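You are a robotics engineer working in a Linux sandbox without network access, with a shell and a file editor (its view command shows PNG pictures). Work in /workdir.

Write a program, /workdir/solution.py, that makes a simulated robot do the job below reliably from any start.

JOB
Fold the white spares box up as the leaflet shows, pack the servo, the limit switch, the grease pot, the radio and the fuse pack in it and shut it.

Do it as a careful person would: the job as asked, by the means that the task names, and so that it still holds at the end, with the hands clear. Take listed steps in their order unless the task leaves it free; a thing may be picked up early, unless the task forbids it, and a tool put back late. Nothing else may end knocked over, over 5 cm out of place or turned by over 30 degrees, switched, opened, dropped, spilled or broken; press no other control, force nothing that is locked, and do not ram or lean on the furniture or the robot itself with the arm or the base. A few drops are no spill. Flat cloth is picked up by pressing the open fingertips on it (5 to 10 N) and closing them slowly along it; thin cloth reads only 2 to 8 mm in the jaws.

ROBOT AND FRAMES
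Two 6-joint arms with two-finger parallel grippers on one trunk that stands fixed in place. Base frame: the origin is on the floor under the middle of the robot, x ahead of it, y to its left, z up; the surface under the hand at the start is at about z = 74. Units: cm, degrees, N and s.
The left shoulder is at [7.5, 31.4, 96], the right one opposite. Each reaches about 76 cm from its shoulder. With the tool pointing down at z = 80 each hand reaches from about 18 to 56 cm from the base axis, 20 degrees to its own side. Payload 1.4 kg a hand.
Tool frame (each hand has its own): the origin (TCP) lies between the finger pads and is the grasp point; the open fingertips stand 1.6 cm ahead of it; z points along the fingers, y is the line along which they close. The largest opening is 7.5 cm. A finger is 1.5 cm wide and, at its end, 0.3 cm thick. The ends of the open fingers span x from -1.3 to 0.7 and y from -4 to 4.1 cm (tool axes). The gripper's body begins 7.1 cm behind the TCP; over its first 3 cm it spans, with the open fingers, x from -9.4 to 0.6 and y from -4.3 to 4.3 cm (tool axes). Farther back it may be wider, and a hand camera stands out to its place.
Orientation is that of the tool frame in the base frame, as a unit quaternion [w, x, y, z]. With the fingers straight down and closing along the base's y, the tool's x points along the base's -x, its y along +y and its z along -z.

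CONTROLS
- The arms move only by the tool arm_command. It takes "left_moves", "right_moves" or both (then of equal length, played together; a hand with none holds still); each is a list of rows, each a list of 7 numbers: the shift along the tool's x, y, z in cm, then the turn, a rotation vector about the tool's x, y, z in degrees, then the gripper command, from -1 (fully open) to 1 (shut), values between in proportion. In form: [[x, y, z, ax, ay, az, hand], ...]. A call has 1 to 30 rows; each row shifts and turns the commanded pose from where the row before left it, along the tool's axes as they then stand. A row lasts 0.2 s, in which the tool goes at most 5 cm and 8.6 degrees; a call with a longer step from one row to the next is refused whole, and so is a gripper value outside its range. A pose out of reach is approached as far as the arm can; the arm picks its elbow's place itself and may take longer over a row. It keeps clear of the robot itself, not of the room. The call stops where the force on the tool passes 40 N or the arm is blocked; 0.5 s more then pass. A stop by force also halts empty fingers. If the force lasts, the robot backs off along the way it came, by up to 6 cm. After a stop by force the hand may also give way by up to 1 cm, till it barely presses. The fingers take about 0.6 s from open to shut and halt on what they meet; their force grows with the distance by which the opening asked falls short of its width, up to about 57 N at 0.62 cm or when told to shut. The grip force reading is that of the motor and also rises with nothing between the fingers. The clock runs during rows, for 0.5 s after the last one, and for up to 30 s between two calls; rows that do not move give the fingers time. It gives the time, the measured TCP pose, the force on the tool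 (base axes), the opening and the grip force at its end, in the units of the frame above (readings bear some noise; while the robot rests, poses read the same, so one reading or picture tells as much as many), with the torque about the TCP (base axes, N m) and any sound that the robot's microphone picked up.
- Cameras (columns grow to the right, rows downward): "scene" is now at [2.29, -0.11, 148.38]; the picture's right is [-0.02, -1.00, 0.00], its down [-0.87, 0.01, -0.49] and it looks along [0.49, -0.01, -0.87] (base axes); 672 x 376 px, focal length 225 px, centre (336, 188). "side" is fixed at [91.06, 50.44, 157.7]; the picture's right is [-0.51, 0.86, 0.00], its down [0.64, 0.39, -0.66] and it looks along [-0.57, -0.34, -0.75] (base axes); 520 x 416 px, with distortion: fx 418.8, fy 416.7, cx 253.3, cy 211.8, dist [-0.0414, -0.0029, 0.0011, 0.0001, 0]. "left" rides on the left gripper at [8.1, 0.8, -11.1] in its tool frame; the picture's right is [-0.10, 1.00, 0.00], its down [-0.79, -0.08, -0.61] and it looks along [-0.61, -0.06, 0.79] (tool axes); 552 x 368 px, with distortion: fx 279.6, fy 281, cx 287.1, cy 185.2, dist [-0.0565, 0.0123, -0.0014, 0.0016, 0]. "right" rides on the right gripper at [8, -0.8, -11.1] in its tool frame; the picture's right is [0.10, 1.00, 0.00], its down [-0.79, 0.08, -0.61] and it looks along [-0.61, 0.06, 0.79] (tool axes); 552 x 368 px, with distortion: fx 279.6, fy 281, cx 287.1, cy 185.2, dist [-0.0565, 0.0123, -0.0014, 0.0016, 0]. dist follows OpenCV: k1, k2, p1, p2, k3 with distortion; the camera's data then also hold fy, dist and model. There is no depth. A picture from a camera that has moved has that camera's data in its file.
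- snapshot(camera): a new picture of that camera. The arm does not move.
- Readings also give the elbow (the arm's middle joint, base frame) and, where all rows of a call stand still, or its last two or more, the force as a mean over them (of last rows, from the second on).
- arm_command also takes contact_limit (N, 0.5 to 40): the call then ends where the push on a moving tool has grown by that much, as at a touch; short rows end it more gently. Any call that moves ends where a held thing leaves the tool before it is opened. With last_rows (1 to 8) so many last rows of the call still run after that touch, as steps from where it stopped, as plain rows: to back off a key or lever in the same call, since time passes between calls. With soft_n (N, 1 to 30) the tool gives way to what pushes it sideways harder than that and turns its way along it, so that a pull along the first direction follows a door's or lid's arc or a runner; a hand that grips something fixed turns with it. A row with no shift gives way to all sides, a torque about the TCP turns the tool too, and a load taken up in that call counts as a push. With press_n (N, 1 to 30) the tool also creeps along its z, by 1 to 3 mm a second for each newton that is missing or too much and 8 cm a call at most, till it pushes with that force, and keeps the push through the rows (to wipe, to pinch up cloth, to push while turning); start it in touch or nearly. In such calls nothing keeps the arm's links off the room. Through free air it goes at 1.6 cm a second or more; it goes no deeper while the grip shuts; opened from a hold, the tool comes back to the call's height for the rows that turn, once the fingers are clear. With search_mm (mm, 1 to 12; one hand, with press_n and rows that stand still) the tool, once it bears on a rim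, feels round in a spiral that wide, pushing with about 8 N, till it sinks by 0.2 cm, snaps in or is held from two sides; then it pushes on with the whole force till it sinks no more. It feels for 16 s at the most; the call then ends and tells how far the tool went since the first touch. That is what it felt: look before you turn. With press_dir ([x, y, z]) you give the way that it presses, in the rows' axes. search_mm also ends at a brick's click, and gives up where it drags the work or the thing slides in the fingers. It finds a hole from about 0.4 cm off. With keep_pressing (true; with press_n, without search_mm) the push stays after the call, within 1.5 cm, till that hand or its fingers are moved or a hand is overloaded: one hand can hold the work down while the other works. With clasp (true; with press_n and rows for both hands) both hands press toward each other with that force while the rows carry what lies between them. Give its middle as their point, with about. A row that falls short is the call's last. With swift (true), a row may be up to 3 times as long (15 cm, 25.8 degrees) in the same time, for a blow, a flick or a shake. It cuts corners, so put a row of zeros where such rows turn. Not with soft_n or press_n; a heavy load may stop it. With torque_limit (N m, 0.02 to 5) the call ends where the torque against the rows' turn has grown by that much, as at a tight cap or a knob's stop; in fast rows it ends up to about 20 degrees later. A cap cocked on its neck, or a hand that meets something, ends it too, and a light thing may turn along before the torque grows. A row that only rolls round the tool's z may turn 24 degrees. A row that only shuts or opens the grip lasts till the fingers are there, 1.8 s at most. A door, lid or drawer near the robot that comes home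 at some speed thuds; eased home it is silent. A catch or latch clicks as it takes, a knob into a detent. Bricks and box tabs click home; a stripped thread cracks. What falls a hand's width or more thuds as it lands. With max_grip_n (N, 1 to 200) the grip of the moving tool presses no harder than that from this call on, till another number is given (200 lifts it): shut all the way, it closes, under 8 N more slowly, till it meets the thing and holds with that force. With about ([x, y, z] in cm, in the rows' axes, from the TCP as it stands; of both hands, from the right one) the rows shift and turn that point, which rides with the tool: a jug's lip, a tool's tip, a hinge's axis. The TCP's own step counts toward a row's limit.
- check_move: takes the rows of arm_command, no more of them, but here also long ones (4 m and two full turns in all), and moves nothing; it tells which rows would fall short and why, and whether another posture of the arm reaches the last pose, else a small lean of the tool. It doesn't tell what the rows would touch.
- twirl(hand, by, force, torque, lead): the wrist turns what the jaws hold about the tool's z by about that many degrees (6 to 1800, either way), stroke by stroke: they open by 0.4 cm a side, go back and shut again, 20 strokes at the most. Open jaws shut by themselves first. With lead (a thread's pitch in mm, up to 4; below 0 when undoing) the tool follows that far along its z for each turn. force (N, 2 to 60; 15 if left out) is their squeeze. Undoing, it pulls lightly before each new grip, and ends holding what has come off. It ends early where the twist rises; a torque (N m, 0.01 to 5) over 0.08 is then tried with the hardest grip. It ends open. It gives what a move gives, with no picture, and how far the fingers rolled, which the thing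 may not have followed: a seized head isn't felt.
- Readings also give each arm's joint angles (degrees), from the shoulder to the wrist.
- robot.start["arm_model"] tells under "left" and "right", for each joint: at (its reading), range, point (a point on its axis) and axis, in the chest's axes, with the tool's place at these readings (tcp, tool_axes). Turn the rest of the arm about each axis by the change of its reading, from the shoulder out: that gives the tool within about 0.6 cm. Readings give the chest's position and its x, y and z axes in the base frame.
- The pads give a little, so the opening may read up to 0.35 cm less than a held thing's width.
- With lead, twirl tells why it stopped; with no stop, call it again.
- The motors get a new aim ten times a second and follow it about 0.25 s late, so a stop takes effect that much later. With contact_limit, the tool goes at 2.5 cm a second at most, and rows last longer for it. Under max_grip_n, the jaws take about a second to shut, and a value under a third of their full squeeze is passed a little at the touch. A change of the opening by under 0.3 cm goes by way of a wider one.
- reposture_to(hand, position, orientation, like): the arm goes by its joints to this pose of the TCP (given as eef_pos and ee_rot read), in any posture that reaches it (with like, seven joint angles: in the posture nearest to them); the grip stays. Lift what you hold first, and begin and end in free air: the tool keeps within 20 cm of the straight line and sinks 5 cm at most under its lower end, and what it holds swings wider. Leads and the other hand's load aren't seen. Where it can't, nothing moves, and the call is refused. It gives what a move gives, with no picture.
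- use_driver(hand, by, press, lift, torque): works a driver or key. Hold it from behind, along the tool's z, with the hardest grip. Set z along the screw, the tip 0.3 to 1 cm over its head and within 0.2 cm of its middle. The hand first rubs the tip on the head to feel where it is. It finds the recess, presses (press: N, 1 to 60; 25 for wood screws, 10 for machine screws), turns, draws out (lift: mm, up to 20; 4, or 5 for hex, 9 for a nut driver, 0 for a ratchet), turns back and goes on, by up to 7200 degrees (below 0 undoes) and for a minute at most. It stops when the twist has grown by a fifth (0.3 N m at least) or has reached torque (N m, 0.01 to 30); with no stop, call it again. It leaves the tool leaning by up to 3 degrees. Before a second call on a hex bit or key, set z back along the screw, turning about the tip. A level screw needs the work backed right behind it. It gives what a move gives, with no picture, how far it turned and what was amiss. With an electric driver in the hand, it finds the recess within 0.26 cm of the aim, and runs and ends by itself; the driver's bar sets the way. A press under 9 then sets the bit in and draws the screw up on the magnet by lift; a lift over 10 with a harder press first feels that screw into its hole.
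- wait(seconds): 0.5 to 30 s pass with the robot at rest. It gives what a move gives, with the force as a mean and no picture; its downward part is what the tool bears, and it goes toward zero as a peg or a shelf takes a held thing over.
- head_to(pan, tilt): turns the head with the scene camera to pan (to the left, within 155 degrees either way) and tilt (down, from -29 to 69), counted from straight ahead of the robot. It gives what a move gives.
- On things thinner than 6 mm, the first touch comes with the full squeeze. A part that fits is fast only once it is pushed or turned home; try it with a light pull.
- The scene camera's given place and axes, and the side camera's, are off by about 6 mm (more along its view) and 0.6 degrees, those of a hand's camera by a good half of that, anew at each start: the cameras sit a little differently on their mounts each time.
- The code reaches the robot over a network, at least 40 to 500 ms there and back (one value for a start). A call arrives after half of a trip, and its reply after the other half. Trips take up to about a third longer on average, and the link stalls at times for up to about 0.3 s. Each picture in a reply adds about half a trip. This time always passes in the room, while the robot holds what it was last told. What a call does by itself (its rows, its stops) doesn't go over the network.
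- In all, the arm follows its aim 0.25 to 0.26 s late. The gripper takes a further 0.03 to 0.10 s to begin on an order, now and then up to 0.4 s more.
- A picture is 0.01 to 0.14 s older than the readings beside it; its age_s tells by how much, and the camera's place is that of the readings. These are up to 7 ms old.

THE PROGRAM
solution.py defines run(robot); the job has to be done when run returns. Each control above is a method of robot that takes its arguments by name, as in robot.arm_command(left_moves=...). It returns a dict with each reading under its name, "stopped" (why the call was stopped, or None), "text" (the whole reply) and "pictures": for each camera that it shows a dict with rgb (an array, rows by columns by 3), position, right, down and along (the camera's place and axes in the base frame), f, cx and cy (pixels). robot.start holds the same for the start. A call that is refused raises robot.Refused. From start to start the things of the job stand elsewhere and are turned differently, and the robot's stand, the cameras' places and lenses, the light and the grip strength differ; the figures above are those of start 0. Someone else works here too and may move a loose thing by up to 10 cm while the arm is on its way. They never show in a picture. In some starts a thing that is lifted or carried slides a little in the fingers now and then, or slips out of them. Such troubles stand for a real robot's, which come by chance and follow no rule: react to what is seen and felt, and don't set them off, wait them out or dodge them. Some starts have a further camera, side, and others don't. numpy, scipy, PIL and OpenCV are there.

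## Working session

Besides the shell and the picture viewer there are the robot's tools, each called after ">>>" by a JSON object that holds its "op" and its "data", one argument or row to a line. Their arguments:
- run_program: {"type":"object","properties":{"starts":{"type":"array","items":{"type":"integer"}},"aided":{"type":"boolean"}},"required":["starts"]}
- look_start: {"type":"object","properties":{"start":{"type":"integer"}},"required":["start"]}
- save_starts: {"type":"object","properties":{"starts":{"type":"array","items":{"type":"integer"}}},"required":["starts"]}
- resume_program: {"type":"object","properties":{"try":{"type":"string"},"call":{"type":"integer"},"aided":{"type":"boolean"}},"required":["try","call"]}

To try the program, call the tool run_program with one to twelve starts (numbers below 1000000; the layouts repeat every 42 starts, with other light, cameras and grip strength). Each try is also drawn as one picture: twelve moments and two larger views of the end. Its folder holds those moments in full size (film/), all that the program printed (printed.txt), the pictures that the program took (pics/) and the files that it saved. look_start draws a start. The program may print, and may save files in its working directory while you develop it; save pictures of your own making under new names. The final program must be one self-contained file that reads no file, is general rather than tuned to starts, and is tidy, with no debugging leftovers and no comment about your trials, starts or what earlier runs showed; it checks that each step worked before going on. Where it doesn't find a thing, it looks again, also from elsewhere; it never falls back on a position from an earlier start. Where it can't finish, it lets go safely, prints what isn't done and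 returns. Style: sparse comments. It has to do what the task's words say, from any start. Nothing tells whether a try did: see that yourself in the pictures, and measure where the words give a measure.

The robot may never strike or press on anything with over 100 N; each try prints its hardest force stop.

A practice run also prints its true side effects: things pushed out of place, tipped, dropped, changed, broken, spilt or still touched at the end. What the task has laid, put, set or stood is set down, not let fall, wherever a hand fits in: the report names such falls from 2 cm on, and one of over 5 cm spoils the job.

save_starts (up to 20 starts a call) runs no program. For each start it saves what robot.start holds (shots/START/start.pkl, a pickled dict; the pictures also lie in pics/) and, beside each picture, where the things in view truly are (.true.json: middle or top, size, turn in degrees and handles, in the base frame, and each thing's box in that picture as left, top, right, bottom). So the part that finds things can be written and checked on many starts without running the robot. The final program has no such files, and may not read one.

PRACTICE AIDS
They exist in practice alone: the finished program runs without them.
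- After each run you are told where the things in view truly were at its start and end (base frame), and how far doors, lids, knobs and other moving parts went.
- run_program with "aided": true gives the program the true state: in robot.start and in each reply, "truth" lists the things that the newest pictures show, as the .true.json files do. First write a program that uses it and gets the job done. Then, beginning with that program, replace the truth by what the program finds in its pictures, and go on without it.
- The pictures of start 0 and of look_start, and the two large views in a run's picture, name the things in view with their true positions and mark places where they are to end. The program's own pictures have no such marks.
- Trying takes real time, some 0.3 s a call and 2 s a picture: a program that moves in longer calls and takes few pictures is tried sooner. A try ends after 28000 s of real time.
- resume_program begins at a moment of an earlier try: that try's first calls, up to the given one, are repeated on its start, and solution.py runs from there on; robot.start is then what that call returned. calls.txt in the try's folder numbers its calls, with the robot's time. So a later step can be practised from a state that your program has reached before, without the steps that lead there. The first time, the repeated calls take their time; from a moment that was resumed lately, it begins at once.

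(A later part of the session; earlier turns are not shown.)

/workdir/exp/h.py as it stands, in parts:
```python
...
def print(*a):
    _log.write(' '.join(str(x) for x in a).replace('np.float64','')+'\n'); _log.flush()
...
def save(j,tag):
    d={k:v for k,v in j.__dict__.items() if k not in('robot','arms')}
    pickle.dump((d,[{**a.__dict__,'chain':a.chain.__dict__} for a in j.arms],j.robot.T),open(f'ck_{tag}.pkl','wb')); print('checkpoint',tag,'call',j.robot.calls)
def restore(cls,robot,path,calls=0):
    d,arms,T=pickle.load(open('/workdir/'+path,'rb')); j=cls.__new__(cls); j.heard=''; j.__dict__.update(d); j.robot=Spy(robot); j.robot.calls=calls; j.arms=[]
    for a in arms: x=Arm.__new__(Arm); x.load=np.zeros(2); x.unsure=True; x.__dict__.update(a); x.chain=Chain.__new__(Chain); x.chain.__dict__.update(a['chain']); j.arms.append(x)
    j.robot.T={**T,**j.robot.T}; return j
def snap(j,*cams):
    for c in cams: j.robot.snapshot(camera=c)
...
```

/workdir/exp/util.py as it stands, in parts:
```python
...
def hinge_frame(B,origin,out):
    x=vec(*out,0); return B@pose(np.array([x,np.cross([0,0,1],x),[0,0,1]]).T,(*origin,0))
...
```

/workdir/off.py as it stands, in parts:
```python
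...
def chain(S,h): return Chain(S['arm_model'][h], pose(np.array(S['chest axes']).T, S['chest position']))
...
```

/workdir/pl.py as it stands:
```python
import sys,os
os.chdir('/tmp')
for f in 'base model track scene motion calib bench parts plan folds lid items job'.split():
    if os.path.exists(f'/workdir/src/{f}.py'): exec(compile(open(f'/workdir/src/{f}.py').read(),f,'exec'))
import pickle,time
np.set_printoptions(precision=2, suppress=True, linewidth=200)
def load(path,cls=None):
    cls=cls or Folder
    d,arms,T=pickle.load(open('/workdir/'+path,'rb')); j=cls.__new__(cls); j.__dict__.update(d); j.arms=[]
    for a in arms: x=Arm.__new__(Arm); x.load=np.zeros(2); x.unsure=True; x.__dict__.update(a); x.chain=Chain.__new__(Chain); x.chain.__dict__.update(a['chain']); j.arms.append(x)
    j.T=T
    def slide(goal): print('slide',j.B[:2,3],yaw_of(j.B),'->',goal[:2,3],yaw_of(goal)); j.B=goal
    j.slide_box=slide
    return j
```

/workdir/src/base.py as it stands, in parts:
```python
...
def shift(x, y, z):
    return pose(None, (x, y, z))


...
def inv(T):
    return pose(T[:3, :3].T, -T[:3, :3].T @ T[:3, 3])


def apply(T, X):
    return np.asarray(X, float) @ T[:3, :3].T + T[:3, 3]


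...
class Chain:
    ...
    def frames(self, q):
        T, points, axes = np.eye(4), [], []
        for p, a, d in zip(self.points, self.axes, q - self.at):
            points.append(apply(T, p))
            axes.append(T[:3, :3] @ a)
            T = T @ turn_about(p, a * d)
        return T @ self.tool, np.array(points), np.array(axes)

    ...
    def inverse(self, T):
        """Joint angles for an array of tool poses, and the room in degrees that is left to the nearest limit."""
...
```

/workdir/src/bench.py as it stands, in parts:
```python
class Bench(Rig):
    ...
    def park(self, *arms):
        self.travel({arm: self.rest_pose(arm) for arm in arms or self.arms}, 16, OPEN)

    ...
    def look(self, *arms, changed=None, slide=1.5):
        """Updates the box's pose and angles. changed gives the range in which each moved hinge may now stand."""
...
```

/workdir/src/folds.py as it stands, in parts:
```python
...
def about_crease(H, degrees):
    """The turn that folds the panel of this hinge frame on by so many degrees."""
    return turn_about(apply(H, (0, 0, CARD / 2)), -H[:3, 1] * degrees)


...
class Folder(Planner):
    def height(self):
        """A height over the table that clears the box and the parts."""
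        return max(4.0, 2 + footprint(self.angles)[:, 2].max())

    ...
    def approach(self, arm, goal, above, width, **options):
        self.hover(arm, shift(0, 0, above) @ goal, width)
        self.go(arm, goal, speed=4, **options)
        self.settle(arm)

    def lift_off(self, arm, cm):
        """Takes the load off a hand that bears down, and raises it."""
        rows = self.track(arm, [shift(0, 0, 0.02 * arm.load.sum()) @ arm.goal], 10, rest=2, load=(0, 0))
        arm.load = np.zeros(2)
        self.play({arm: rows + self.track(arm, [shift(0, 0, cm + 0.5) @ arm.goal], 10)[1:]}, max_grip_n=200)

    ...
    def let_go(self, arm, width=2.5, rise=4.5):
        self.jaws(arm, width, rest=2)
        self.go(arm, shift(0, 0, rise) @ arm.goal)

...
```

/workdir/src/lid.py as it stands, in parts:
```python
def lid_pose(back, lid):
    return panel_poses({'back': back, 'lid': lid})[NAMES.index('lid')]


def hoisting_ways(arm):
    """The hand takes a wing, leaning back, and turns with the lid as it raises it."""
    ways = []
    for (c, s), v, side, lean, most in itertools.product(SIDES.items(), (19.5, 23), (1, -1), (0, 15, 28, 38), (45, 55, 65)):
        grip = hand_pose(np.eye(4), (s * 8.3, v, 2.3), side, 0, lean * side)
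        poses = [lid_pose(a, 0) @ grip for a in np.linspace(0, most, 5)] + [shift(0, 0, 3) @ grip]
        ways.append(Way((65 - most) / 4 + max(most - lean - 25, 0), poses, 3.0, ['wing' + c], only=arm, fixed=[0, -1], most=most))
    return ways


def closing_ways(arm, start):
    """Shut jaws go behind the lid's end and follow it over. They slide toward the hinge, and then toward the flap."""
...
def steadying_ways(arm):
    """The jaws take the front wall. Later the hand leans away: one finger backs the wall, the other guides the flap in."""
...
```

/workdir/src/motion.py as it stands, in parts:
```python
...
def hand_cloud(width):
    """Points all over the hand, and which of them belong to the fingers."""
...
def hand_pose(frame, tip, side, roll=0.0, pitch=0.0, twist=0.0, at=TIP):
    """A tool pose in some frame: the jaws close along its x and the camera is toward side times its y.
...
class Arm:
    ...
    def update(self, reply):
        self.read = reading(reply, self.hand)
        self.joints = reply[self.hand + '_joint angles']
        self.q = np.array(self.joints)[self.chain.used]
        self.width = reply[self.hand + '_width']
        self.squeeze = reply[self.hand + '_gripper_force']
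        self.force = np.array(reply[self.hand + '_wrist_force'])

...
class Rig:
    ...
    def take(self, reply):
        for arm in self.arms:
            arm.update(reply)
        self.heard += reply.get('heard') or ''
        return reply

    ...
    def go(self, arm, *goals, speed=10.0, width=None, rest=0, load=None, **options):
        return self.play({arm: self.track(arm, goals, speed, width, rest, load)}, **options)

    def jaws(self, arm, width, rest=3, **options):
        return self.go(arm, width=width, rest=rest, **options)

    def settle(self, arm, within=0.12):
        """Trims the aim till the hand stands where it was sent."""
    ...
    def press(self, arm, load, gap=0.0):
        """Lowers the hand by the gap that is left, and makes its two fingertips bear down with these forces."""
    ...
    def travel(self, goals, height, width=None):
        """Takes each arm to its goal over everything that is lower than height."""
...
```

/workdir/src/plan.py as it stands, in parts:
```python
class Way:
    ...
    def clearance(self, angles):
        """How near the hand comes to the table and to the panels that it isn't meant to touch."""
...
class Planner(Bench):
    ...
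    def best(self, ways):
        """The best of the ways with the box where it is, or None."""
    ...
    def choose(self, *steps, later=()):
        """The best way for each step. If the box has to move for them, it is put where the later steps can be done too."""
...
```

```bash
cd /workdir; ./lg; cut -c1-150 runs/065_start13/trace.txt; ./show -q '[-6:]'
```

```text
/workdir/runs/065_start13
[930 192r] look left back B=(37.3,0.9,-20.1) true(38.2,0.6,-21) flap=89/90 wing+=90/99 wing-=86/86 share 0.79
[932 195r] look left wing+ B=(37.4,0.8,-20.4) true(38.2,0.6,-21) flap=88/90 wing+=99/99 wing-=86/86 share 0.79
[943 215r] look right  B=(35.8,0.7,-15.7) true(36.8,0.5,-17) flap=88/90? wing+=99/99? wing-=85/86? share 0.72
[967 256r] look left back B=(35.7,0.8,-15.7) true(36.8,0.6,-16) flap=88/90 wing+=99/99 wing-=86/96 share 0.69
[969 259r] look left wing- B=(35.7,0.8,-15.7) true(36.8,0.6,-16) flap=88/90 wing+=99/99 wing-=96/96 share 0.72
[991 294r] look left back B=(36.8,4.6,-15.0) true(37.8,4.3,-16) back=2/3 flap=88/103 wing+=100/99 wing-=96/96 share 0.67
[993 298r] look left flap B=(36.8,4.6,-14.9) true(37.8,4.3,-16) back=3/3 flap=103/103 wing+=101/99 wing-=96/96 share 0.68
[995 302r] look  back B=(36.8,4.5,-15.0) true(37.8,4.3,-16) back=3/3? flap=103/103? wing+=101/99? wing-=95/96? share 0.80
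checkpoint overbent call 996
908 travel<hover           16,-1,90,86,86,82,92 |l p5.5,22.1,9.52 e-0.6,-0.1,0.3 w6.79 g0 F-1,1,3 
909 travel<hover           16,-1,90,86,86,82,92 |l p5.9,22.1,6.26 e-0.2,-0.1,0.3 w6.79 g0 F-1,-1,4 
910 approach<set_down      7,-4,90,86,86,82,92 |l p5.9,22.1,0.83 e-0.2,-0.1,0.2 w6.80 g1 F-3,0,3 
911 settle<approach        6,-4,90,86,86,82,92 |l p6.1,22.2,0.49 e-0.0,-0.0,-0.1 w6.80 g0 F-9,0,2 
912 press<set_down         4,-4,90,86,86,82,92 |l p6.1,22.2,0.06 e-0.0,0.0,0.1 w6.79 g0 F-1,-0,3 
913 press<set_down         -0,0,90,86,86,82,92 |l p5.7,22.1,-0.89 e-0.4,-0.1,-0.4 w6.78 g0 F0,-2,26 
914 roll_to<roll_up        -0,0,90,86,86,82,92 |l p5.5,22.1,-0.87 e-0.0,-0.1,-0.4 w6.29 g0 F4,-2,25 
915 roll_to<roll_up        -0,0,90,88,86,82,92 |l p5.4,22.0,-0.37 e-0.1,-0.2,-0.4 w6.28 g0 F3,-1,27 
916 roll_to<roll_up        -0,0,90,96,86,82,92 |l p5.1,22.1,-0.06 e-0.2,-0.1,-0.6 w6.27 g0 F-1,-3,28 
917 roll_to<roll_up        -0,0,90,107,86,82,92 |l p4.8,22.0,0.42 e-0.2,-0.2,-0.6 w5.80 g0 F-5,-3,28 
918 roll_to<roll_up        -0,0,90,116,86,82,92 |l p4.3,22.0,0.66 e-0.2,-0.2,-0.7 w5.28 g0 F-8,-2,28 
919 roll_to<roll_up        -0,0,90,120,86,82,92 |l p4.4,22.0,0.85 e0.4,-0.2,-0.4 w4.86 g0 F-2,-2,21 
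920 roll_to<roll_up        -0,0,90,129,86,82,92 |l p4.2,22.0,0.60 e0.5,-0.2,-0.3 w4.25 g0 F-4,-2,24 
921 roll_to<roll_up        -0,0,90,138,86,82,92 |l p4.2,21.9,0.42 e0.7,-0.3,-0.1 w3.70 g0 F-6,-2,23 
922 roll_to<roll_up        -0,0,90,150,86,82,92 |l p4.0,21.9,-0.05 e0.7,-0.3,-0.2 w3.09 g0 F-6,0,26 
923 roll_to<roll_up        -0,0,90,163,86,82,92 |l p3.9,21.9,-0.46 e0.6,-0.3,-0.3 w2.65 g0 F-4,-0,27 
924 roll_to<roll_up        -0,0,90,166,86,82,92 |l p3.9,21.8,-0.69 e0.7,-0.4,-0.5 w2.65 g0 F-2,-1,27 
925 sweep<<module>         -0,0,90,166,86,82,92 |l p3.8,21.8,-0.64 e0.6,-0.4,-0.5 w2.65 g0 F-1,-1,27 
926 sweep<<module>         -0,0,90,99,86,82,92 |l p6.9,22.0,-0.04 e0.4,-0.2,-0.3 w7.48 g0 F-4,-0,12 
927 lift_off<sweep         1,-1,90,99,86,82,92 |l p6.9,22.3,5.28 e0.5,0.1,-0.7 w7.50 g0 F1,0,-4 
928 <module><_run_code     1,-1,90,99,86,82,92 |l p6.9,22.3,9.34 e0.5,0.1,-0.6 w7.50 g0 F1,-1,-3 
933 travel<park            1?,-1?,90?,99?,86?,82?,92? |l p-27.9,40.5,22.58 e0.1,0.6,-0.4 w7.50 g0 F3,5,1 
934 travel<hover           1,-1?,90?,99?,86?,82,92 |l p-27.9,40.5,22.58 e0.1,0.5,-0.4 w7.50 g0 F3,4,2 |r p8.5,-6.0,6.08 e-0.2,-0.0,0.3 w2.98 g0 F-1,-0
935 approach<slide_box     1,-1?,90?,99,86?,82,92 |r p8.5,-6.0,3.13 e-0.1,0.0,0.3 w2.98 g0 F0,-1,4 
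936 settle<approach        1,-1?,90?,99?,86?,82,92 |r p8.6,-6.0,2.79 e-0.1,-0.0,-0.0 w2.98 g0 F-4,-5,1 
937 slide_box<choose       1,-1?,90?,99?,86?,82,92 |r p8.6,-6.0,2.78 e-0.0,-0.0,-0.0 w0.19 g53 F-1,-2,3 
938 slide_box<choose       1,-1?,90?,99,86?,82,92 |r p7.9,-5.6,2.77 e0.6,0.2,-0.0 w0.19 g53 F6,6,6 
939 slide_box<choose       1,-1?,90?,99,86?,82,92 |r p7.5,-5.8,2.79 e0.8,0.2,-0.0 w0.19 g53 F7,7,4 
940 let_go<slide_box       1,-1?,90?,99,86?,82,92 |r p8.7,-6.0,2.85 e0.9,0.1,0.1 w2.53 g0 F-2,-2,1 
941 let_go<slide_box       1,-1?,90?,99,86?,82,92 |r p8.2,-6.2,6.75 e0.4,-0.1,-0.6 w2.53 g0 F1,-0,-3 
944 travel<park            1?,-1?,90?,99?,86?,82?,92? |l p-23.1,43.1,22.61 e0.1,0.5,-0.4 w7.50 g0 F1,3,-0 |r p2.7,-49.9,23.15 e-0.1,-0.2,0.1 w7.51 g0 
945 travel<hover           1,-1,90,99,86,82,92 |l p-6.5,24.3,6.59 e-0.3,0.1,0.1 w6.85 g0 F-1,1,3 |r p2.7,-49.9,23.14 e-0.1,-0.2,0.1 w7.51 g0 F4,-3,1 
946 travel<hover           1,-1,90,99,86,82,92 |l p-6.3,24.1,6.07 e-0.1,-0.1,0.1 w6.85 g0 F-1,-0,3 
947 approach<set_down      1,-1,90,99,86,82,92 |l p-6.4,24.2,0.58 e-0.3,0.0,0.0 w6.85 g0 F1,-1,4 
948 settle<approach        1,-1,90,99,86,82,92 |l p-6.2,24.2,0.54 e-0.0,0.0,-0.0 w6.85 g0 F-5,-0,3 
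949 press<set_down         1,-1,90,99,86,82,92 |l p-6.2,24.1,-0.06 e-0.0,-0.1,-0.0 w6.85 g0 F-1,0,3 
950 press<set_down         1,-1,90,99,86,82,92 |l p-6.9,24.0,-0.76 e-0.7,-0.2,-0.3 w6.84 g0 F5,-3,28 
951 roll_to<roll_up        -0,0,90,99,86,82,92 |l p-6.6,24.0,-0.79 e-1.1,-0.2,-0.4 w6.34 g0 F-5,-2,30 
952 roll_to<roll_up        -0,0,90,99,86,82,92 |l p-6.4,24.0,0.04 e-0.9,-0.2,-0.2 w6.33 g0 F-3,-0,26 
953 roll_to<roll_up        -0,0,90,99,89,82,92 |l p-6.1,24.0,0.61 e-0.8,-0.2,-0.1 w6.33 g0 F-1,0,24 
954 roll_to<roll_up        -0,0,90,99,101,82,92 |l p-5.7,24.0,1.02 e-0.7,-0.2,-0.0 w5.80 g0 F1,-0,22 
955 roll_to<roll_up        -0,0,90,99,110,82,92 |l p-5.2,24.0,1.32 e-0.6,-0.2,0.1 w5.29 g0 F1,0,19 
956 roll_to<roll_up        -0,0,90,99,112,82,92 |l p-5.3,24.0,1.19 e-1.1,-0.2,0.4 w5.09 g0 F6,-0,22 
957 roll_to<roll_up        -0,0,90,99,120,82,92 |l p-5.1,23.9,0.95 e-1.2,-0.3,0.5 w4.44 g0 F-2,1,21 
958 roll_to<roll_up        -0,0,90,99,130,82,92 |l p-5.0,24.0,0.70 e-1.4,-0.2,0.6 w3.82 g0 F6,-1,24 
959 roll_to<roll_up        -0,0,90,99,142,82,92 |l p-5.1,24.0,0.37 e-1.7,-0.2,0.6 w3.27 g0 F4,0,25 
960 roll_to<roll_up        -0,0,90,99,158,82,92 |l p-5.2,24.0,-0.07 e-1.9,-0.2,0.6 w2.81 g0 F4,-1,30 
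961 roll_to<roll_up        -0,0,90,99,162,82,92 |l p-5.3,24.1,-0.25 e-2.0,-0.1,0.4 w2.81 g0 F2,-2,32 
962 sweep<<module>         -0,0,90,99,162,82,92 |l p-5.3,24.1,-0.25 e-2.0,-0.1,0.4 w2.82 g0 F2,-2,30 
963 sweep<<module>         -0,0,90,99,97,82,92 |l p-7.3,24.1,0.16 e-0.8,-0.1,-0.1 w7.47 g0 F1,-2,14 
964 lift_off<sweep         1,-1,90,99,96,82,92 |l p-6.0,24.3,5.64 e0.4,0.1,-0.3 w7.49 g0 F1,-1,-4 
965 <module><_run_code     1,-1,90,99,96,82,92 |l p-5.9,24.3,9.60 e0.5,0.1,-0.3 w7.49 g0 F1,-0,-3 
970 travel<hover           1,-1,90,99,96,82,92 |l p-4.3,29.4,5.82 e-0.3,0.1,-0.0 w6.61 g0 F-0,-1,2 |r p2.8,-50.0,23.13 e-0.1,-0.1,0.1 w7.51 g0 F1,0,0 
971 approach<set_down      1,-1,90,99,96,82,92 |l p-4.2,29.4,0.62 e-0.2,0.1,0.0 w6.61 g0 F-1,-0,3 
972 settle<approach        1,-1,90,99,96,82,92 |l p-4.0,29.4,0.52 e0.0,0.1,-0.1 w6.61 g0 F-6,-1,3 
973 press<set_down         1,-1,90,99,96,82,92 |l p-4.0,29.4,0.05 e0.0,0.1,0.1 w6.61 g0 F-0,0,4 
974 press<set_down         -0,-0,90,99,96,82,92 |l p-4.3,29.5,-0.64 e-0.3,0.2,-0.2 w6.56 g0 F2,-0,25 
975 roll_to<roll_up        -0,-0,90,99,96,82,92 |l p-4.3,29.2,-0.66 e-0.3,0.4,-0.2 w6.26 g0 F4,4,23 
976 roll_to<roll_up        -0,0,90,99,96,82,92 |l p-4.3,29.0,-0.15 e-0.3,0.3,-0.1 w6.24 g0 F4,3,27 
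977 roll_to<roll_up        -0,0,90,99,96,82,92 |l p-4.3,28.9,0.36 e-0.3,0.3,-0.0 w6.19 g0 F3,2,28 
978 roll_to<roll_up        -0,0,104,99,96,82,92 |l p-4.3,28.4,0.74 e-0.3,0.2,-0.1 w5.52 g0 F2,2,24 
979 roll_to<roll_up        -0,0,113,99,96,82,92 |l p-4.2,27.9,1.03 e-0.2,0.1,-0.0 w5.11 g0 F1,2,25 
980 roll_to<roll_up        -0,-0,114,99,96,82,92 |l p-4.0,27.9,1.00 e-0.0,0.6,0.2 w4.93 g0 F0,2,24 
981 roll_to<roll_up        -0,-0,124,99,96,82,92 |l p-4.1,27.6,0.74 e-0.1,0.5,0.2 w4.21 g0 F2,2,25 
982 roll_to<roll_up        -0,-0,136,99,96,82,92 |l p-4.2,27.6,0.56 e-0.2,0.7,0.2 w3.61 g0 F5,-1,22 
983 roll_to<roll_up        -0,-0,148,99,96,82,92 |l p-4.3,27.5,0.20 e-0.3,0.8,0.3 w3.15 g0 F4,-2,26 
984 roll_to<roll_up        -0,0,162,99,96,82,92 |l p-4.4,27.4,-0.15 e-0.4,0.9,0.2 w2.78 g0 F4,0,29 
985 roll_to<roll_up        -0,-0,172,99,96,82,92 |l p-4.5,27.5,-0.57 e-0.5,0.9,0.0 w2.67 g0 F0,-3,30 
986 sweep<<module>         -0,-0,172,99,96,82,92 |l p-4.5,27.5,-0.54 e-0.5,0.9,0.1 w2.70 g0 F0,-3,30 
987 sweep<<module>         0,-0,172,99,96,82,92 |l p-4.8,29.2,-0.04 e-0.8,-0.5,-0.3 w7.45 g0 F4,-0,9 
988 lift_off<sweep         3,-1,105,99,96,82,92 |l p-3.8,29.8,5.14 e0.2,0.0,-0.7 w7.46 g0 F3,-0,-3 
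989 <module><_run_code     3,-1,103,99,96,82,92 |l p-3.6,29.9,9.23 e0.4,0.2,-0.6 w7.46 g0 F0,-1,-3 
994 travel<park            3?,-1?,103?,99?,96?,82?,92? |l p-22.4,39.5,22.39 e0.1,0.6,-0.6 w7.46 g0 F4,5,2 
/workdir/runs/065_start13
```

View /workdir/v/a.png

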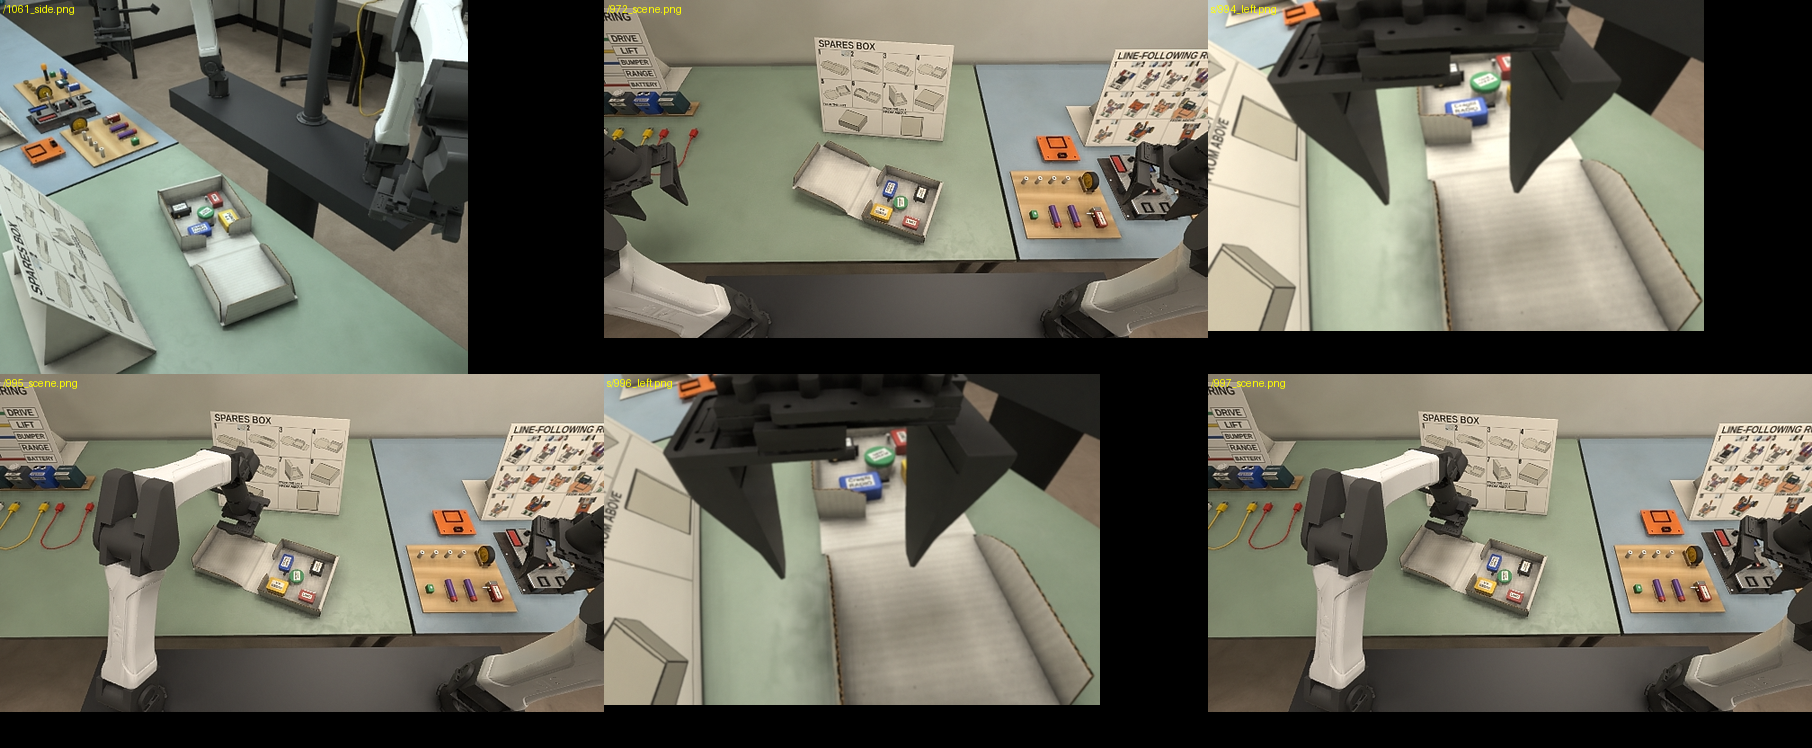

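```bash
cd /workdir; python3 - <<'EOF'
import re
s=open('src/lid.py').read()
s=s.replace('''def hoisting_ways(arm):''','''def hoisting_ways(arm, angles):''')
s=s.replace('''        grip = hand_pose(np.eye(4), (s * 8.3, v, 2.3), side, 0, lean * side)
''','''        grip = about_crease(hinge_frame('wing' + c), angles['wing' + c] - 90) @ hand_pose(np.eye(4), (s * 8.2, v, 2.3), side, 0, lean * side)
''')
open('src/lid.py','w').write(s)
EOF
cat > exp/e36.py <<'EOF'
def steady(j,way):
    j.approach(way.arm,j.B@way.poses[0],3,3.0); j.jaws(way.arm,0,rest=5,max_grip_n=20); way.arm.busy=True
def ok(j,ws): return j.best([w for w in ws if w.clearance(j.angles)>0.7])
@guarded
def run(robot):
    j=restore(Packer,robot,'runs/065_start13/ck_overbent.pkl',996); L,R=j.arms
    for a in j.arms: a.update(j.robot.last)
    way,st=j.choose(hoisting_ways(L,j.angles),steadying_ways(R),later=[closing_ways(L,15)]); steady(j,st)
    print(way.most,way.touches)
    j.approach(L,j.B@way.poses[0],3,3.0)
    j.jaws(L,0,rest=4,max_grip_n=200)
    grip=inv(j.B)@L.goal
    for a in np.linspace(0,way.most,4)[1:]:
        j.go(L,*[j.B@lid_pose(a-d,0)@grip for d in (12,6,0)],speed=6)
    j.take(j.robot.wait(seconds=5)); snap(j,'side')
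    j.go(L,*[j.B@lid_pose(a,0)@grip for a in np.linspace(way.most,0.45*way.most,5)[1:]],speed=6)
    j.jaws(L,2.5,rest=2); j.go(L,L.goal@shift(0,0,-4))
    j.park(L); j.let_go(R,3.0); R.busy=False; j.park(R)
    j.look(changed={'back':(0,60),'lid':(0,60)},slide=2.5); snap(j,'side')
    save(j,'hoisted')
    if j.angles['back']+j.angles['lid']<10: return
    way=j.choose(closing_ways(L,j.angles['back']+j.angles['lid']-2))
    P=j.B@way.poses
    j.travel({L:P[0]},j.height(),0.0)
    j.go(L,P[1],speed=8); j.settle(L)
    for k,(T,slope) in enumerate(zip(P[2:],way.slopes)):
        j.go(L,T,speed=5)
        if k%4==0 or slope>160: snap(j,'side')
        if np.linalg.norm(L.force)>22: print('resists',slope); break
    else:
        j.press(L,(4,4),0.3)
    j.take(j.robot.wait(seconds=5)); snap(j,'side')
    j.lift_off(L,6); j.take(j.robot.wait(seconds=3)); snap(j,'side','scene'); j.take(j.robot.wait(seconds=20))
    save(j,'shut')
EOF
./b2 exp/e36.py
```

```text
(no output)
```

>>> {"op": "resume_program", "data": {
  "try": "065_start13",
  "call": 996,
  "aided": true
}}

```text
start 13: the program ran to its end; ended at 1681 s after 23 calls; force stops 0; side effects: spares front is still touched; spares inner is still touched; picture: runs/066_start13/film.png
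truly, at the start (base frame, cm): white spares box middle [41.7, 1.5, 74.1], turned 18.0 degrees; servo middle [62.0, -21.9, 75.0], turned 0.0 degrees; white spares box inside top [41.7, 1.7, 74.3], turned 18.0 degrees; limit switch middle [46.9, -24.4, 74.9], turned -113.0 degrees; grease pot middle [27.3, -25.6, 75.2], turned -82.0 degrees; radio middle [28.4, 48.6, 75.0], turned -118.0 degrees; fuse pack middle [50.3, 37.4, 75.1], turned 163.0 degrees; white spares box left front ear middle [34.8, -13.0, 74.1], turned to -0.0 degrees (shut 90.0, open 0.0); white spares box wall top middle [46.1, -12.2, 74.1], turned to -0.0 degrees (shut 90.0, open 0.0); white spares box inner wall middle [47.0, -14.8, 74.1], turned to 0.0 degrees (shut 90.0, open 0.0); white spares box front wall middle [45.3, -9.5, 74.1], turned to -0.0 degrees (shut 90.0, open 0.0); white spares box left side middle [31.2, -1.8, 74.1], turned to 0.0 degrees (shut 90.0, open 0.0); line sensor middle [34.0, -36.5, 75.8], turned -90.0 degrees; long spacer middle [45.0, -36.4, 76.3], turned -90.0 degrees; white spares box lid flap middle [31.6, 33.3, 74.1], turned to 0.0 degrees (shut 90.0, open 0.0); white spares box right front ear middle [55.9, -6.3, 74.1], turned to -0.0 degrees (shut 90.0, open 0.0)
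truly, at the end (base frame, cm): white spares box middle [37.8, 4.3, 74.1], turned -16.0 degrees; servo middle [41.4, -0.7, 75.3], turned -16.0 degrees; white spares box inside top [37.9, 4.5, 74.3], turned -16.0 degrees; limit switch middle [32.4, 1.4, 75.2], turned -105.0 degrees; grease pot middle [37.6, 4.9, 75.5], turned -174.0 degrees; radio middle [41.5, 8.7, 75.3], turned 166.0 degrees; fuse pack middle [34.4, 10.2, 75.4], turned 75.0 degrees; white spares box wall top middle [35.4, -4.2, 79.2], turned to 72.7 degrees (shut 90.0, open 0.0); white spares box inner wall middle [35.5, -3.9, 76.8], turned to 107.5 degrees (shut 90.0, open 0.0); white spares box front wall middle [35.3, -4.5, 76.6], turned to 89.9 degrees (shut 90.0, open 0.0); white spares box right back ear middle [46.0, 11.4, 76.6], turned to 85.9 degrees (shut 90.0, open 0.0); white spares box right side middle [46.2, 2.0, 76.6], turned to 88.9 degrees (shut 90.0, open 0.0); white spares box left side middle [29.4, 6.7, 76.6], turned to 88.5 degrees (shut 90.0, open 0.0); white spares box right lid wing middle [51.6, 23.9, 78.5], turned to 99.2 degrees (shut 90.0, open 0.0); white spares box back wall middle [41.0, 15.5, 74.7], turned to 12.2 degrees (shut 90.0, open 0.0); white spares box lid middle [44.0, 26.0, 76.5], turned to -3.1 degrees (shut 90.0, open 0.0)
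truly, parts that move: white spares box left front ear turns from 90 (shut) to 0 (open) degrees: -0 at the start, -0 to -0 on the way, -0 at the end; white spares box wall top turns from 90 (shut) to 0 (open) degrees: -0 at the start, -0 to 74.2 on the way, 72.7 at the end; white spares box inner wall turns from 90 (shut) to 0 (open) degrees: 0 at the start, 0 to 107.5 on the way, 107.5 at the end; white spares box front wall turns from 90 (shut) to 0 (open) degrees: -0 at the start, -0 to 90.5 on the way, 89.9 at the end; white spares box left side turns from 90 (shut) to 0 (open) degrees: 0 at the start, 0 to 88.6 on the way, 88.5 at the end; white spares box lid flap turns from 90 (shut) to 0 (open) degrees: 0 at the start, 0 to 172 on the way, 103.1 at the end; white spares box right front ear turns from 90 (shut) to 0 (open) degrees: -0 at the start, -0 to -0 on the way, -0 at the end; white spares box right lid wing turns from 90 (shut) to 0 (open) degrees: 86.5 at the start, 86.5 to 166.5 on the way, 99.2 at the end
```

```bash
cd /workdir; ./lg; cut -c1-170 runs/066_start13/trace.txt; cat runs/066_start13/printed.txt | tail; ./show -q
```

```text
/workdir/runs/066_start13
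65 ['wing+']
   !! 1008 None left hand out of reach, approached as far as the arm can: row 3 (row 3: the arm would meet the other arm; short by 1.3 cm and 6.0 degrees)
   !! 1011 None left hand out of reach, approached as far as the arm can: row 1 (row 1: the arm would meet the other arm; short by 0.7 cm and 4.0 degrees)
   !! 1013 None left hand out of reach, approached as far as the arm can: row 2 (row 2: the arm would meet the other arm; short by 1.4 cm and 0.0 degrees)
   !! 1015 None left hand out of reach, approached as far as the arm can: row 1 (row 1: the arm would meet the other arm; short by 2.2 cm and 0.0 degrees)
   !! 1017 None left hand out of reach, approached as far as the arm can: row 1 (row 1: the arm would meet the other arm; short by 2.1 cm and 0.0 degrees)
   !! 1019 None left hand out of reach, approached as far as the arm can: row 1 (row 1: the arm would meet the other arm; short by 2.3 cm and 0.0 degrees)
STOP Trouble a hand did not get where it was sent
997 travel<hover           3,-1?,103?,99?,96,82,92 |l p-22.6,39.6,22.39 e0.1,0.6,-0.6 w7.46 g0 F2,4,2 |r p0.0,-9.0,6.96 e0.0,-0.2,0.4 w3.02 g0 F0,-0,3 
998 approach<steady        3,-1?,103?,99?,96,82,92 |r p-0.2,-9.0,4.00 e-0.2,-0.2,0.4 w3.02 g0 F0,-1,2 
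999 settle<approach        3,-1?,103?,99?,96,82,92 |r p-0.1,-8.9,3.60 e-0.1,-0.1,-0.0 w3.02 g0 F-5,-5,2 
1000 steady<<module>        3,-1?,103?,99?,96,82,92 |r p0.3,-8.7,3.57 e0.3,0.1,-0.0 w0.88 g30 F4,4,5 
1001 travel<hover           3?,-1,103,99,96,82?,92? |l p6.1,22.5,8.91 e-0.3,0.4,-0.2 w3.00 g0 F-7,-2,1 
1002 travel<hover           3?,-1,103,99,96?,82,92? |l p7.6,19.7,5.24 e-0.2,0.2,-0.0 w3.00 g0 F-1,0,2 
1003 approach<<module>      3,-1,103,99,96?,82,92? |l p7.6,19.7,2.26 e-0.2,0.2,-0.0 w3.00 g0 F-1,-0,2 
1004 settle<approach        3,-1,103,99,96?,82,92? |l p7.8,19.5,2.26 e-0.0,-0.0,-0.0 w3.00 g0 F-2,-1,2 
1005 <module><_run_code     3,-1,103,101,96?,82,92? |l p7.8,19.4,2.23 e0.0,-0.1,-0.0 w0.22 g53 F-7,-1,2 
1006 <module><_run_code     21,2,103,102,96?,82,92? |l p8.0,17.9,5.69 e0.2,-0.1,-0.2 w0.23 g53 F7,2,-3 |r p0.2,-8.7,3.56 e0.2,0.1,-0.0 w0.88 g31 F2,1,4 
1007 <module><_run_code     40,4,103,102,96?,85,92? |l p8.0,15.1,8.77 e0.2,-0.1,-0.0 w0.23 g53 F-7,3,-2 |r p0.2,-8.8,3.56 e0.2,0.0,-0.0 w0.88 g30 F1,2,3 
1008 <module><_run_code     48,5,103,101,96?,86,92? |l p8.1,13.7,9.62 e0.3,2.1,-0.8 w0.19 g53 F-7,5,-1 |r p0.2,-8.8,3.56 e0.2,0.0,-0.0 w0.88 g30 F1,2,3 
1009 <module><_run_code     48,6,103,101,96?,86,92? |l p8.0,13.7,9.63 e-0.1,-0.0,0.0 w0.17 g53 F-6,4,0 |r p0.2,-8.8,3.56 e0.2,-0.0,-0.0 w0.88 g30 F1,0,4 
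1011 <module><_run_code     48,6,103,101,96?,86,92? |l p8.0,13.7,9.65 e0.2,-3.5,2.6 w0.17 g53 F-5,3,-0 
1012 <module><_run_code     12,-3,103?,99,96?,86,92? |l p8.0,13.6,9.66 e-0.0,-0.0,0.0 w2.49 g0 F-3,1,-1 |r p0.2,-8.8,3.56 e0.2,0.0,-0.0 w0.87 g29 F1,1,4 
1013 <module><_run_code     12,-3,103?,99,96?,86,92? |l p7.7,13.0,11.89 e0.3,0.2,-1.6 w2.49 g0 F4,-0,-2 
1014 pin_aim<travel         12,-3,103?,99,96?,86,92? |l p7.7,13.0,11.86 e-0.0,0.0,-0.0 w2.49 g0 F-0,0,-1 
1015 travel<park            12,-3,103?,99,96?,86,92? |l p7.7,13.0,12.00 e30.4,-26.0,-11.0 w2.49 g0 F-2,2,-3 
1016 pin_aim<travel         12,-3,103?,99,96?,86,92? |l p7.7,13.0,11.98 e0.0,0.0,-0.0 w2.49 g0 F-3,1,-1 
1017 travel<park            12,-3,103?,99,96?,86,92? |l p7.8,13.0,12.04 e30.5,-26.0,-11.0 w7.47 g0 F5,-1,-1 
1018 pin_aim<travel         12,-3,103?,99,96?,86,92? |l p7.8,13.0,12.01 e0.0,0.0,-0.0 w7.47 g0 F-4,2,-1 
1019 travel<park            12,-3,103?,99,96?,86,92? 
/workdir/runs/066_start13
```

View /workdir/v/a.png

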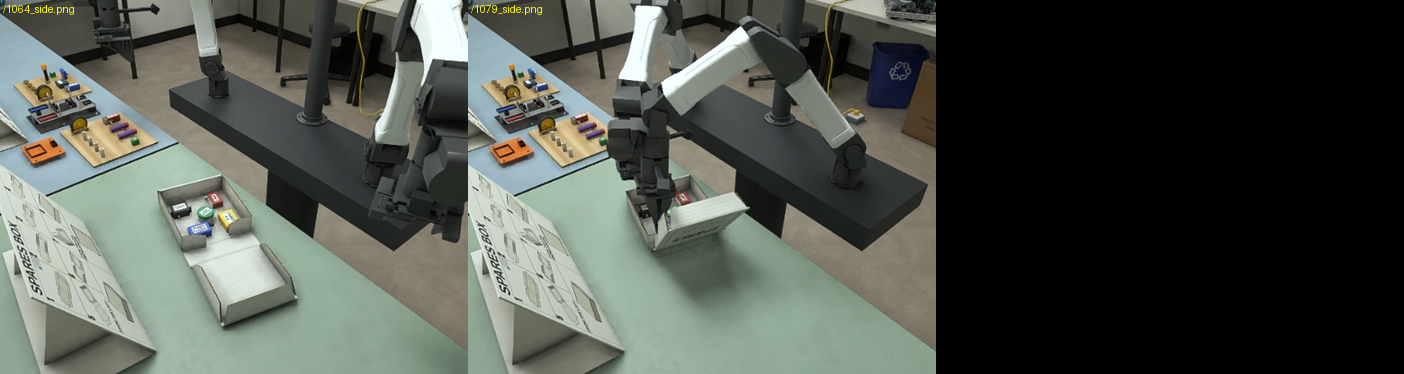

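```bash
cd /workdir; tail -5 runs/066_start13/calls.txt | cut -c1-400; grep -h "would meet" runs/*/log.txt | wc -l; grep -l "would meet" runs/*/log.txt; cat > t1.py <<'EOF'
exec(open('/workdir/pl.py').read())
j=load('runs/065_start13/ck_overbent.pkl',Packer); L,R=j.arms
ws=hoisting_ways(L,j.angles); way,st=j.choose(ws,steadying_ways(R))
print(st.poses[0], way.most)
def skel(arm,T):
    q=arm.chain.inverse(T)[0]; _,p,a=arm.chain.frames(q); return p
print(skel(R,j.B@st.poses[0]))
print(apply(inv(R.chain.tool),R.chain.points))
grip=way.poses[0]
for a in (0,30,40,45,50,55):
    T=j.B@lid_pose(a,0)@grip
    pl,pr=skel(L,T),skel(R,j.B@st.poses[0])
    def segs(p,T): 
        pts=list(p[1:])+[apply(T,(-4.4,0,-9))]
        return [np.linspace(a,b,15) for a,b in zip(pts,pts[1:])]
    A,B=segs(pl,T),segs(pr,j.B@st.poses[0])
    D=np.array([[np.linalg.norm(x[:,None]-y,axis=-1).min() for y in B] for x in A])
    c=hand_cloud(0.0)[0]
    print(a,D.min(),np.unravel_index(D.argmin(),D.shape),np.linalg.norm(apply(T,c)[:,None]-apply(j.B@st.poses[0],c),axis=-1).min())
print(pl)
EOF
python3 t1.py
```

```text
1015 1676.8 s arm_command
1016 1677.7 s reposture_to
1017 1679.1 s arm_command
1018 1679.9 s reposture_to
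1019 1680.8 s arm_command
13
runs/008_start13/log.txt
runs/017_start13/log.txt
runs/017_start8/log.txt
runs/041_start13/log.txt
runs/066_start13/log.txt
[[-1.   -0.   -0.    0.2 ]
 [-0.    1.    0.   -8.81]
 [ 0.    0.   -1.    5.12]
 [ 0.    0.    0.    1.  ]] 65
[[  6.   -29.99  91.91]
 [  7.59 -28.78  96.  ]
 [ 21.54 -18.31 115.82]
 [ 38.98  -5.21 103.15]
 [ 42.14  -2.84  95.75]
 [ 38.98  -5.21  92.22]]
[[ 30.01 -13.15   3.05]
 [ 28.12 -12.39  -1.03]
 [ 19.18  -8.82 -25.61]
 [ -4.37   0.06 -24.03]
 [ -8.09   1.4  -16.63]
 [ -4.39  -0.   -13.1 ]]
0 29.360035369765992 (np.int64(4), np.int64(2)) 20.58092428351582
30 20.139104199521096 (np.int64(4), np.int64(2)) 12.284663620594198
40 16.399134434646598 (np.int64(3), np.int64(2)) 9.249243093624598
45 14.180345896145136 (np.int64(3), np.int64(2)) 7.727895855438269
50 11.86050681726757 (np.int64(3), np.int64(2)) 5.642773101362741
55 9.47113960062013 (np.int64(3), np.int64(2)) 2.874683697541836
[[  6.    30.01  91.91]
 [  7.68  28.94  96.  ]
 [ 22.02  19.86 116.22]
 [ 41.88   7.29 107.05]
 [ 45.58   4.94  99.91]
 [ 43.01   7.87  96.32]]
```

```bash
cd /workdir; python3 - <<'EOF'
s=open('src/lid.py').read()
s=s.replace("poses = [lid_pose(a, 0) @ grip for a in np.linspace(0, most, 5)]","poses = [lid_pose(0, a) @ grip for a in np.linspace(0, most, 5)]")
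s=s.replace("(19.5, 23), (1, -1)","(20, 24), (1, -1)")
open('src/lid.py','w').write(s)
EOF
cat > exp/e37.py <<'EOF'
def steady(j,way):
    j.approach(way.arm,j.B@way.poses[0],3,3.0); j.jaws(way.arm,0,rest=5,max_grip_n=20); way.arm.busy=True
@guarded
def run(robot):
    j=restore(Packer,robot,'runs/065_start13/ck_overbent.pkl',996); L,R=j.arms
    for a in j.arms: a.update(j.robot.last)
    way=j.choose(hoisting_ways(L,j.angles),later=[closing_ways(L,15),steadying_ways(R)])
    print(way.most,way.touches)
    j.approach(L,j.B@way.poses[0],3,3.0)
    j.jaws(L,0,rest=4,max_grip_n=200)
    grip=inv(j.B)@L.goal
    for a in np.linspace(0,way.most,4)[1:]:
        j.go(L,*[j.B@lid_pose(0,a-d)@grip for d in (12,6,0)],speed=6)
    j.take(j.robot.wait(seconds=5)); snap(j,'side')
    j.go(L,*[j.B@lid_pose(0,a)@grip for a in np.linspace(way.most,0.45*way.most,5)[1:]],speed=6)
    j.jaws(L,2.5,rest=2); j.go(L,L.goal@shift(0,0,-4))
    j.angles['lid']=30
    j.park(L)
    j.look(changed={'back':(0,20),'lid':(0,60)},slide=2.5); snap(j,'side')
    save(j,'hoisted')
    if j.angles['back']+j.angles['lid']<10: return
    way,st=j.choose(closing_ways(L,j.angles['back']+j.angles['lid']-2),steadying_ways(R))
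    steady(j,st)
    P=j.B@way.poses
    j.travel({L:P[0]},j.height(),0.0)
    j.go(L,P[1],speed=8); j.settle(L)
    for k,(T,slope) in enumerate(zip(P[2:],way.slopes)):
        if slope>108 and R.busy:
            j.let_go(R,3.0,2.5); R.busy=False; j.go(R,j.B@shift(0,-8,2)@inv(j.B)@R.goal); j.park(R); save(j,'upright')
        j.go(L,T,speed=5)
        if k%4==0 or slope>160: snap(j,'side')
        if np.linalg.norm(L.force)>22: print('resists',slope); break
    else:
        j.press(L,(4,4),0.3)
    j.take(j.robot.wait(seconds=5)); snap(j,'side')
    j.lift_off(L,6); j.take(j.robot.wait(seconds=3)); snap(j,'side','scene'); j.take(j.robot.wait(seconds=20))
    save(j,'shut')
EOF
./b2 exp/e37.py
```

```text
(no output)
```

>>> {"op": "resume_program", "data": {
  "try": "065_start13",
  "call": 996,
  "aided": true
}}

```text
start 13: the program ran to its end; ended at 1768 s after 74 calls; force stops 0; side effects: spares lid is still touched; picture: runs/067_start13/film.png
truly, at the start (base frame, cm): white spares box middle [41.7, 1.5, 74.1], turned 18.0 degrees; servo middle [62.0, -21.9, 75.0], turned 0.0 degrees; white spares box inside top [41.7, 1.7, 74.3], turned 18.0 degrees; limit switch middle [46.9, -24.4, 74.9], turned -113.0 degrees; grease pot middle [27.3, -25.6, 75.2], turned -82.0 degrees; radio middle [28.4, 48.6, 75.0], turned -118.0 degrees; fuse pack middle [50.3, 37.4, 75.1], turned 163.0 degrees; white spares box left front ear middle [34.8, -13.0, 74.1], turned to -0.0 degrees (shut 90.0, open 0.0); white spares box wall top middle [46.1, -12.2, 74.1], turned to -0.0 degrees (shut 90.0, open 0.0); white spares box inner wall middle [47.0, -14.8, 74.1], turned to 0.0 degrees (shut 90.0, open 0.0); white spares box front wall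 middle [45.3, -9.5, 74.1], turned to -0.0 degrees (shut 90.0, open 0.0); white spares box left side middle [31.2, -1.8, 74.1], turned to 0.0 degrees (shut 90.0, open 0.0); line sensor middle [34.0, -36.5, 75.8], turned -90.0 degrees; long spacer middle [45.0, -36.4, 76.3], turned -90.0 degrees; white spares box lid flap middle [31.6, 33.3, 74.1], turned to 0.0 degrees (shut 90.0, open 0.0); white spares box right front ear middle [55.9, -6.3, 74.1], turned to -0.0 degrees (shut 90.0, open 0.0)
truly, at the end (base frame, cm): white spares box middle [33.7, -16.4, 74.1], turned -12.0 degrees; servo middle [37.6, -20.9, 75.3], turned -12.0 degrees; white spares box inside top [33.7, -16.3, 74.3], turned -12.0 degrees; limit switch middle [28.5, -19.6, 75.2], turned -101.0 degrees; grease pot middle [33.4, -15.6, 75.5], turned -169.0 degrees; radio middle [36.9, -12.0, 75.3], turned 168.0 degrees; fuse pack middle [29.7, -11.1, 75.4], turned 77.0 degrees; white spares box lid middle [36.6, -2.2, 84.9], turned to 58.6 degrees (shut 90.0, open 0.0); white spares box lid flap middle [36.4, -3.3, 93.2], turned to 102.8 degrees (shut 90.0, open 0.0); white spares box right lid wing middle [44.0, -5.6, 85.4], turned to 98.4 degrees (shut 90.0, open 0.0); white spares box left lid wing middle [28.3, -2.5, 85.4], turned to 95.7 degrees (shut 90.0, open 0.0); white spares box back wall middle [36.0, -5.3, 75.2], turned to 25.4 degrees (shut 90.0, open 0.0); white spares box right back ear middle [41.3, -8.8, 76.6], turned to 86.7 degrees (shut 90.0, open 0.0); white spares box left back ear middle [29.6, -6.7, 76.7], turned to 92.2 degrees (shut 90.0, open 0.0); white spares box right side middle [42.2, -18.2, 76.6], turned to 89.2 degrees (shut 90.0, open 0.0); white spares box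 left side middle [25.1, -14.7, 76.6], turned to 88.4 degrees (shut 90.0, open 0.0)
truly, parts that move: white spares box left front ear turns from 90 (shut) to 0 (open) degrees: -0 at the start, -0 to -0 on the way, -0 at the end; white spares box wall top turns from 90 (shut) to 0 (open) degrees: -0 at the start, -0 to 74.1 on the way, 72.5 at the end; white spares box inner wall turns from 90 (shut) to 0 (open) degrees: 0 at the start, 0 to 106.6 on the way, 106.2 at the end; white spares box front wall turns from 90 (shut) to 0 (open) degrees: -0 at the start, -0 to 89.8 on the way, 89.7 at the end; white spares box left side turns from 90 (shut) to 0 (open) degrees: 0 at the start, 0 to 88.5 on the way, 88.4 at the end; white spares box lid flap turns from 90 (shut) to 0 (open) degrees: 0 at the start, 0 to 103.2 on the way, 102.8 at the end; white spares box right front ear turns from 90 (shut) to 0 (open) degrees: -0 at the start, -0 to -0 on the way, -0 at the end; white spares box right lid wing turns from 90 (shut) to 0 (open) degrees: 99.1 at the start, 98.4 to 101.4 on the way, 98.4 at the end
```

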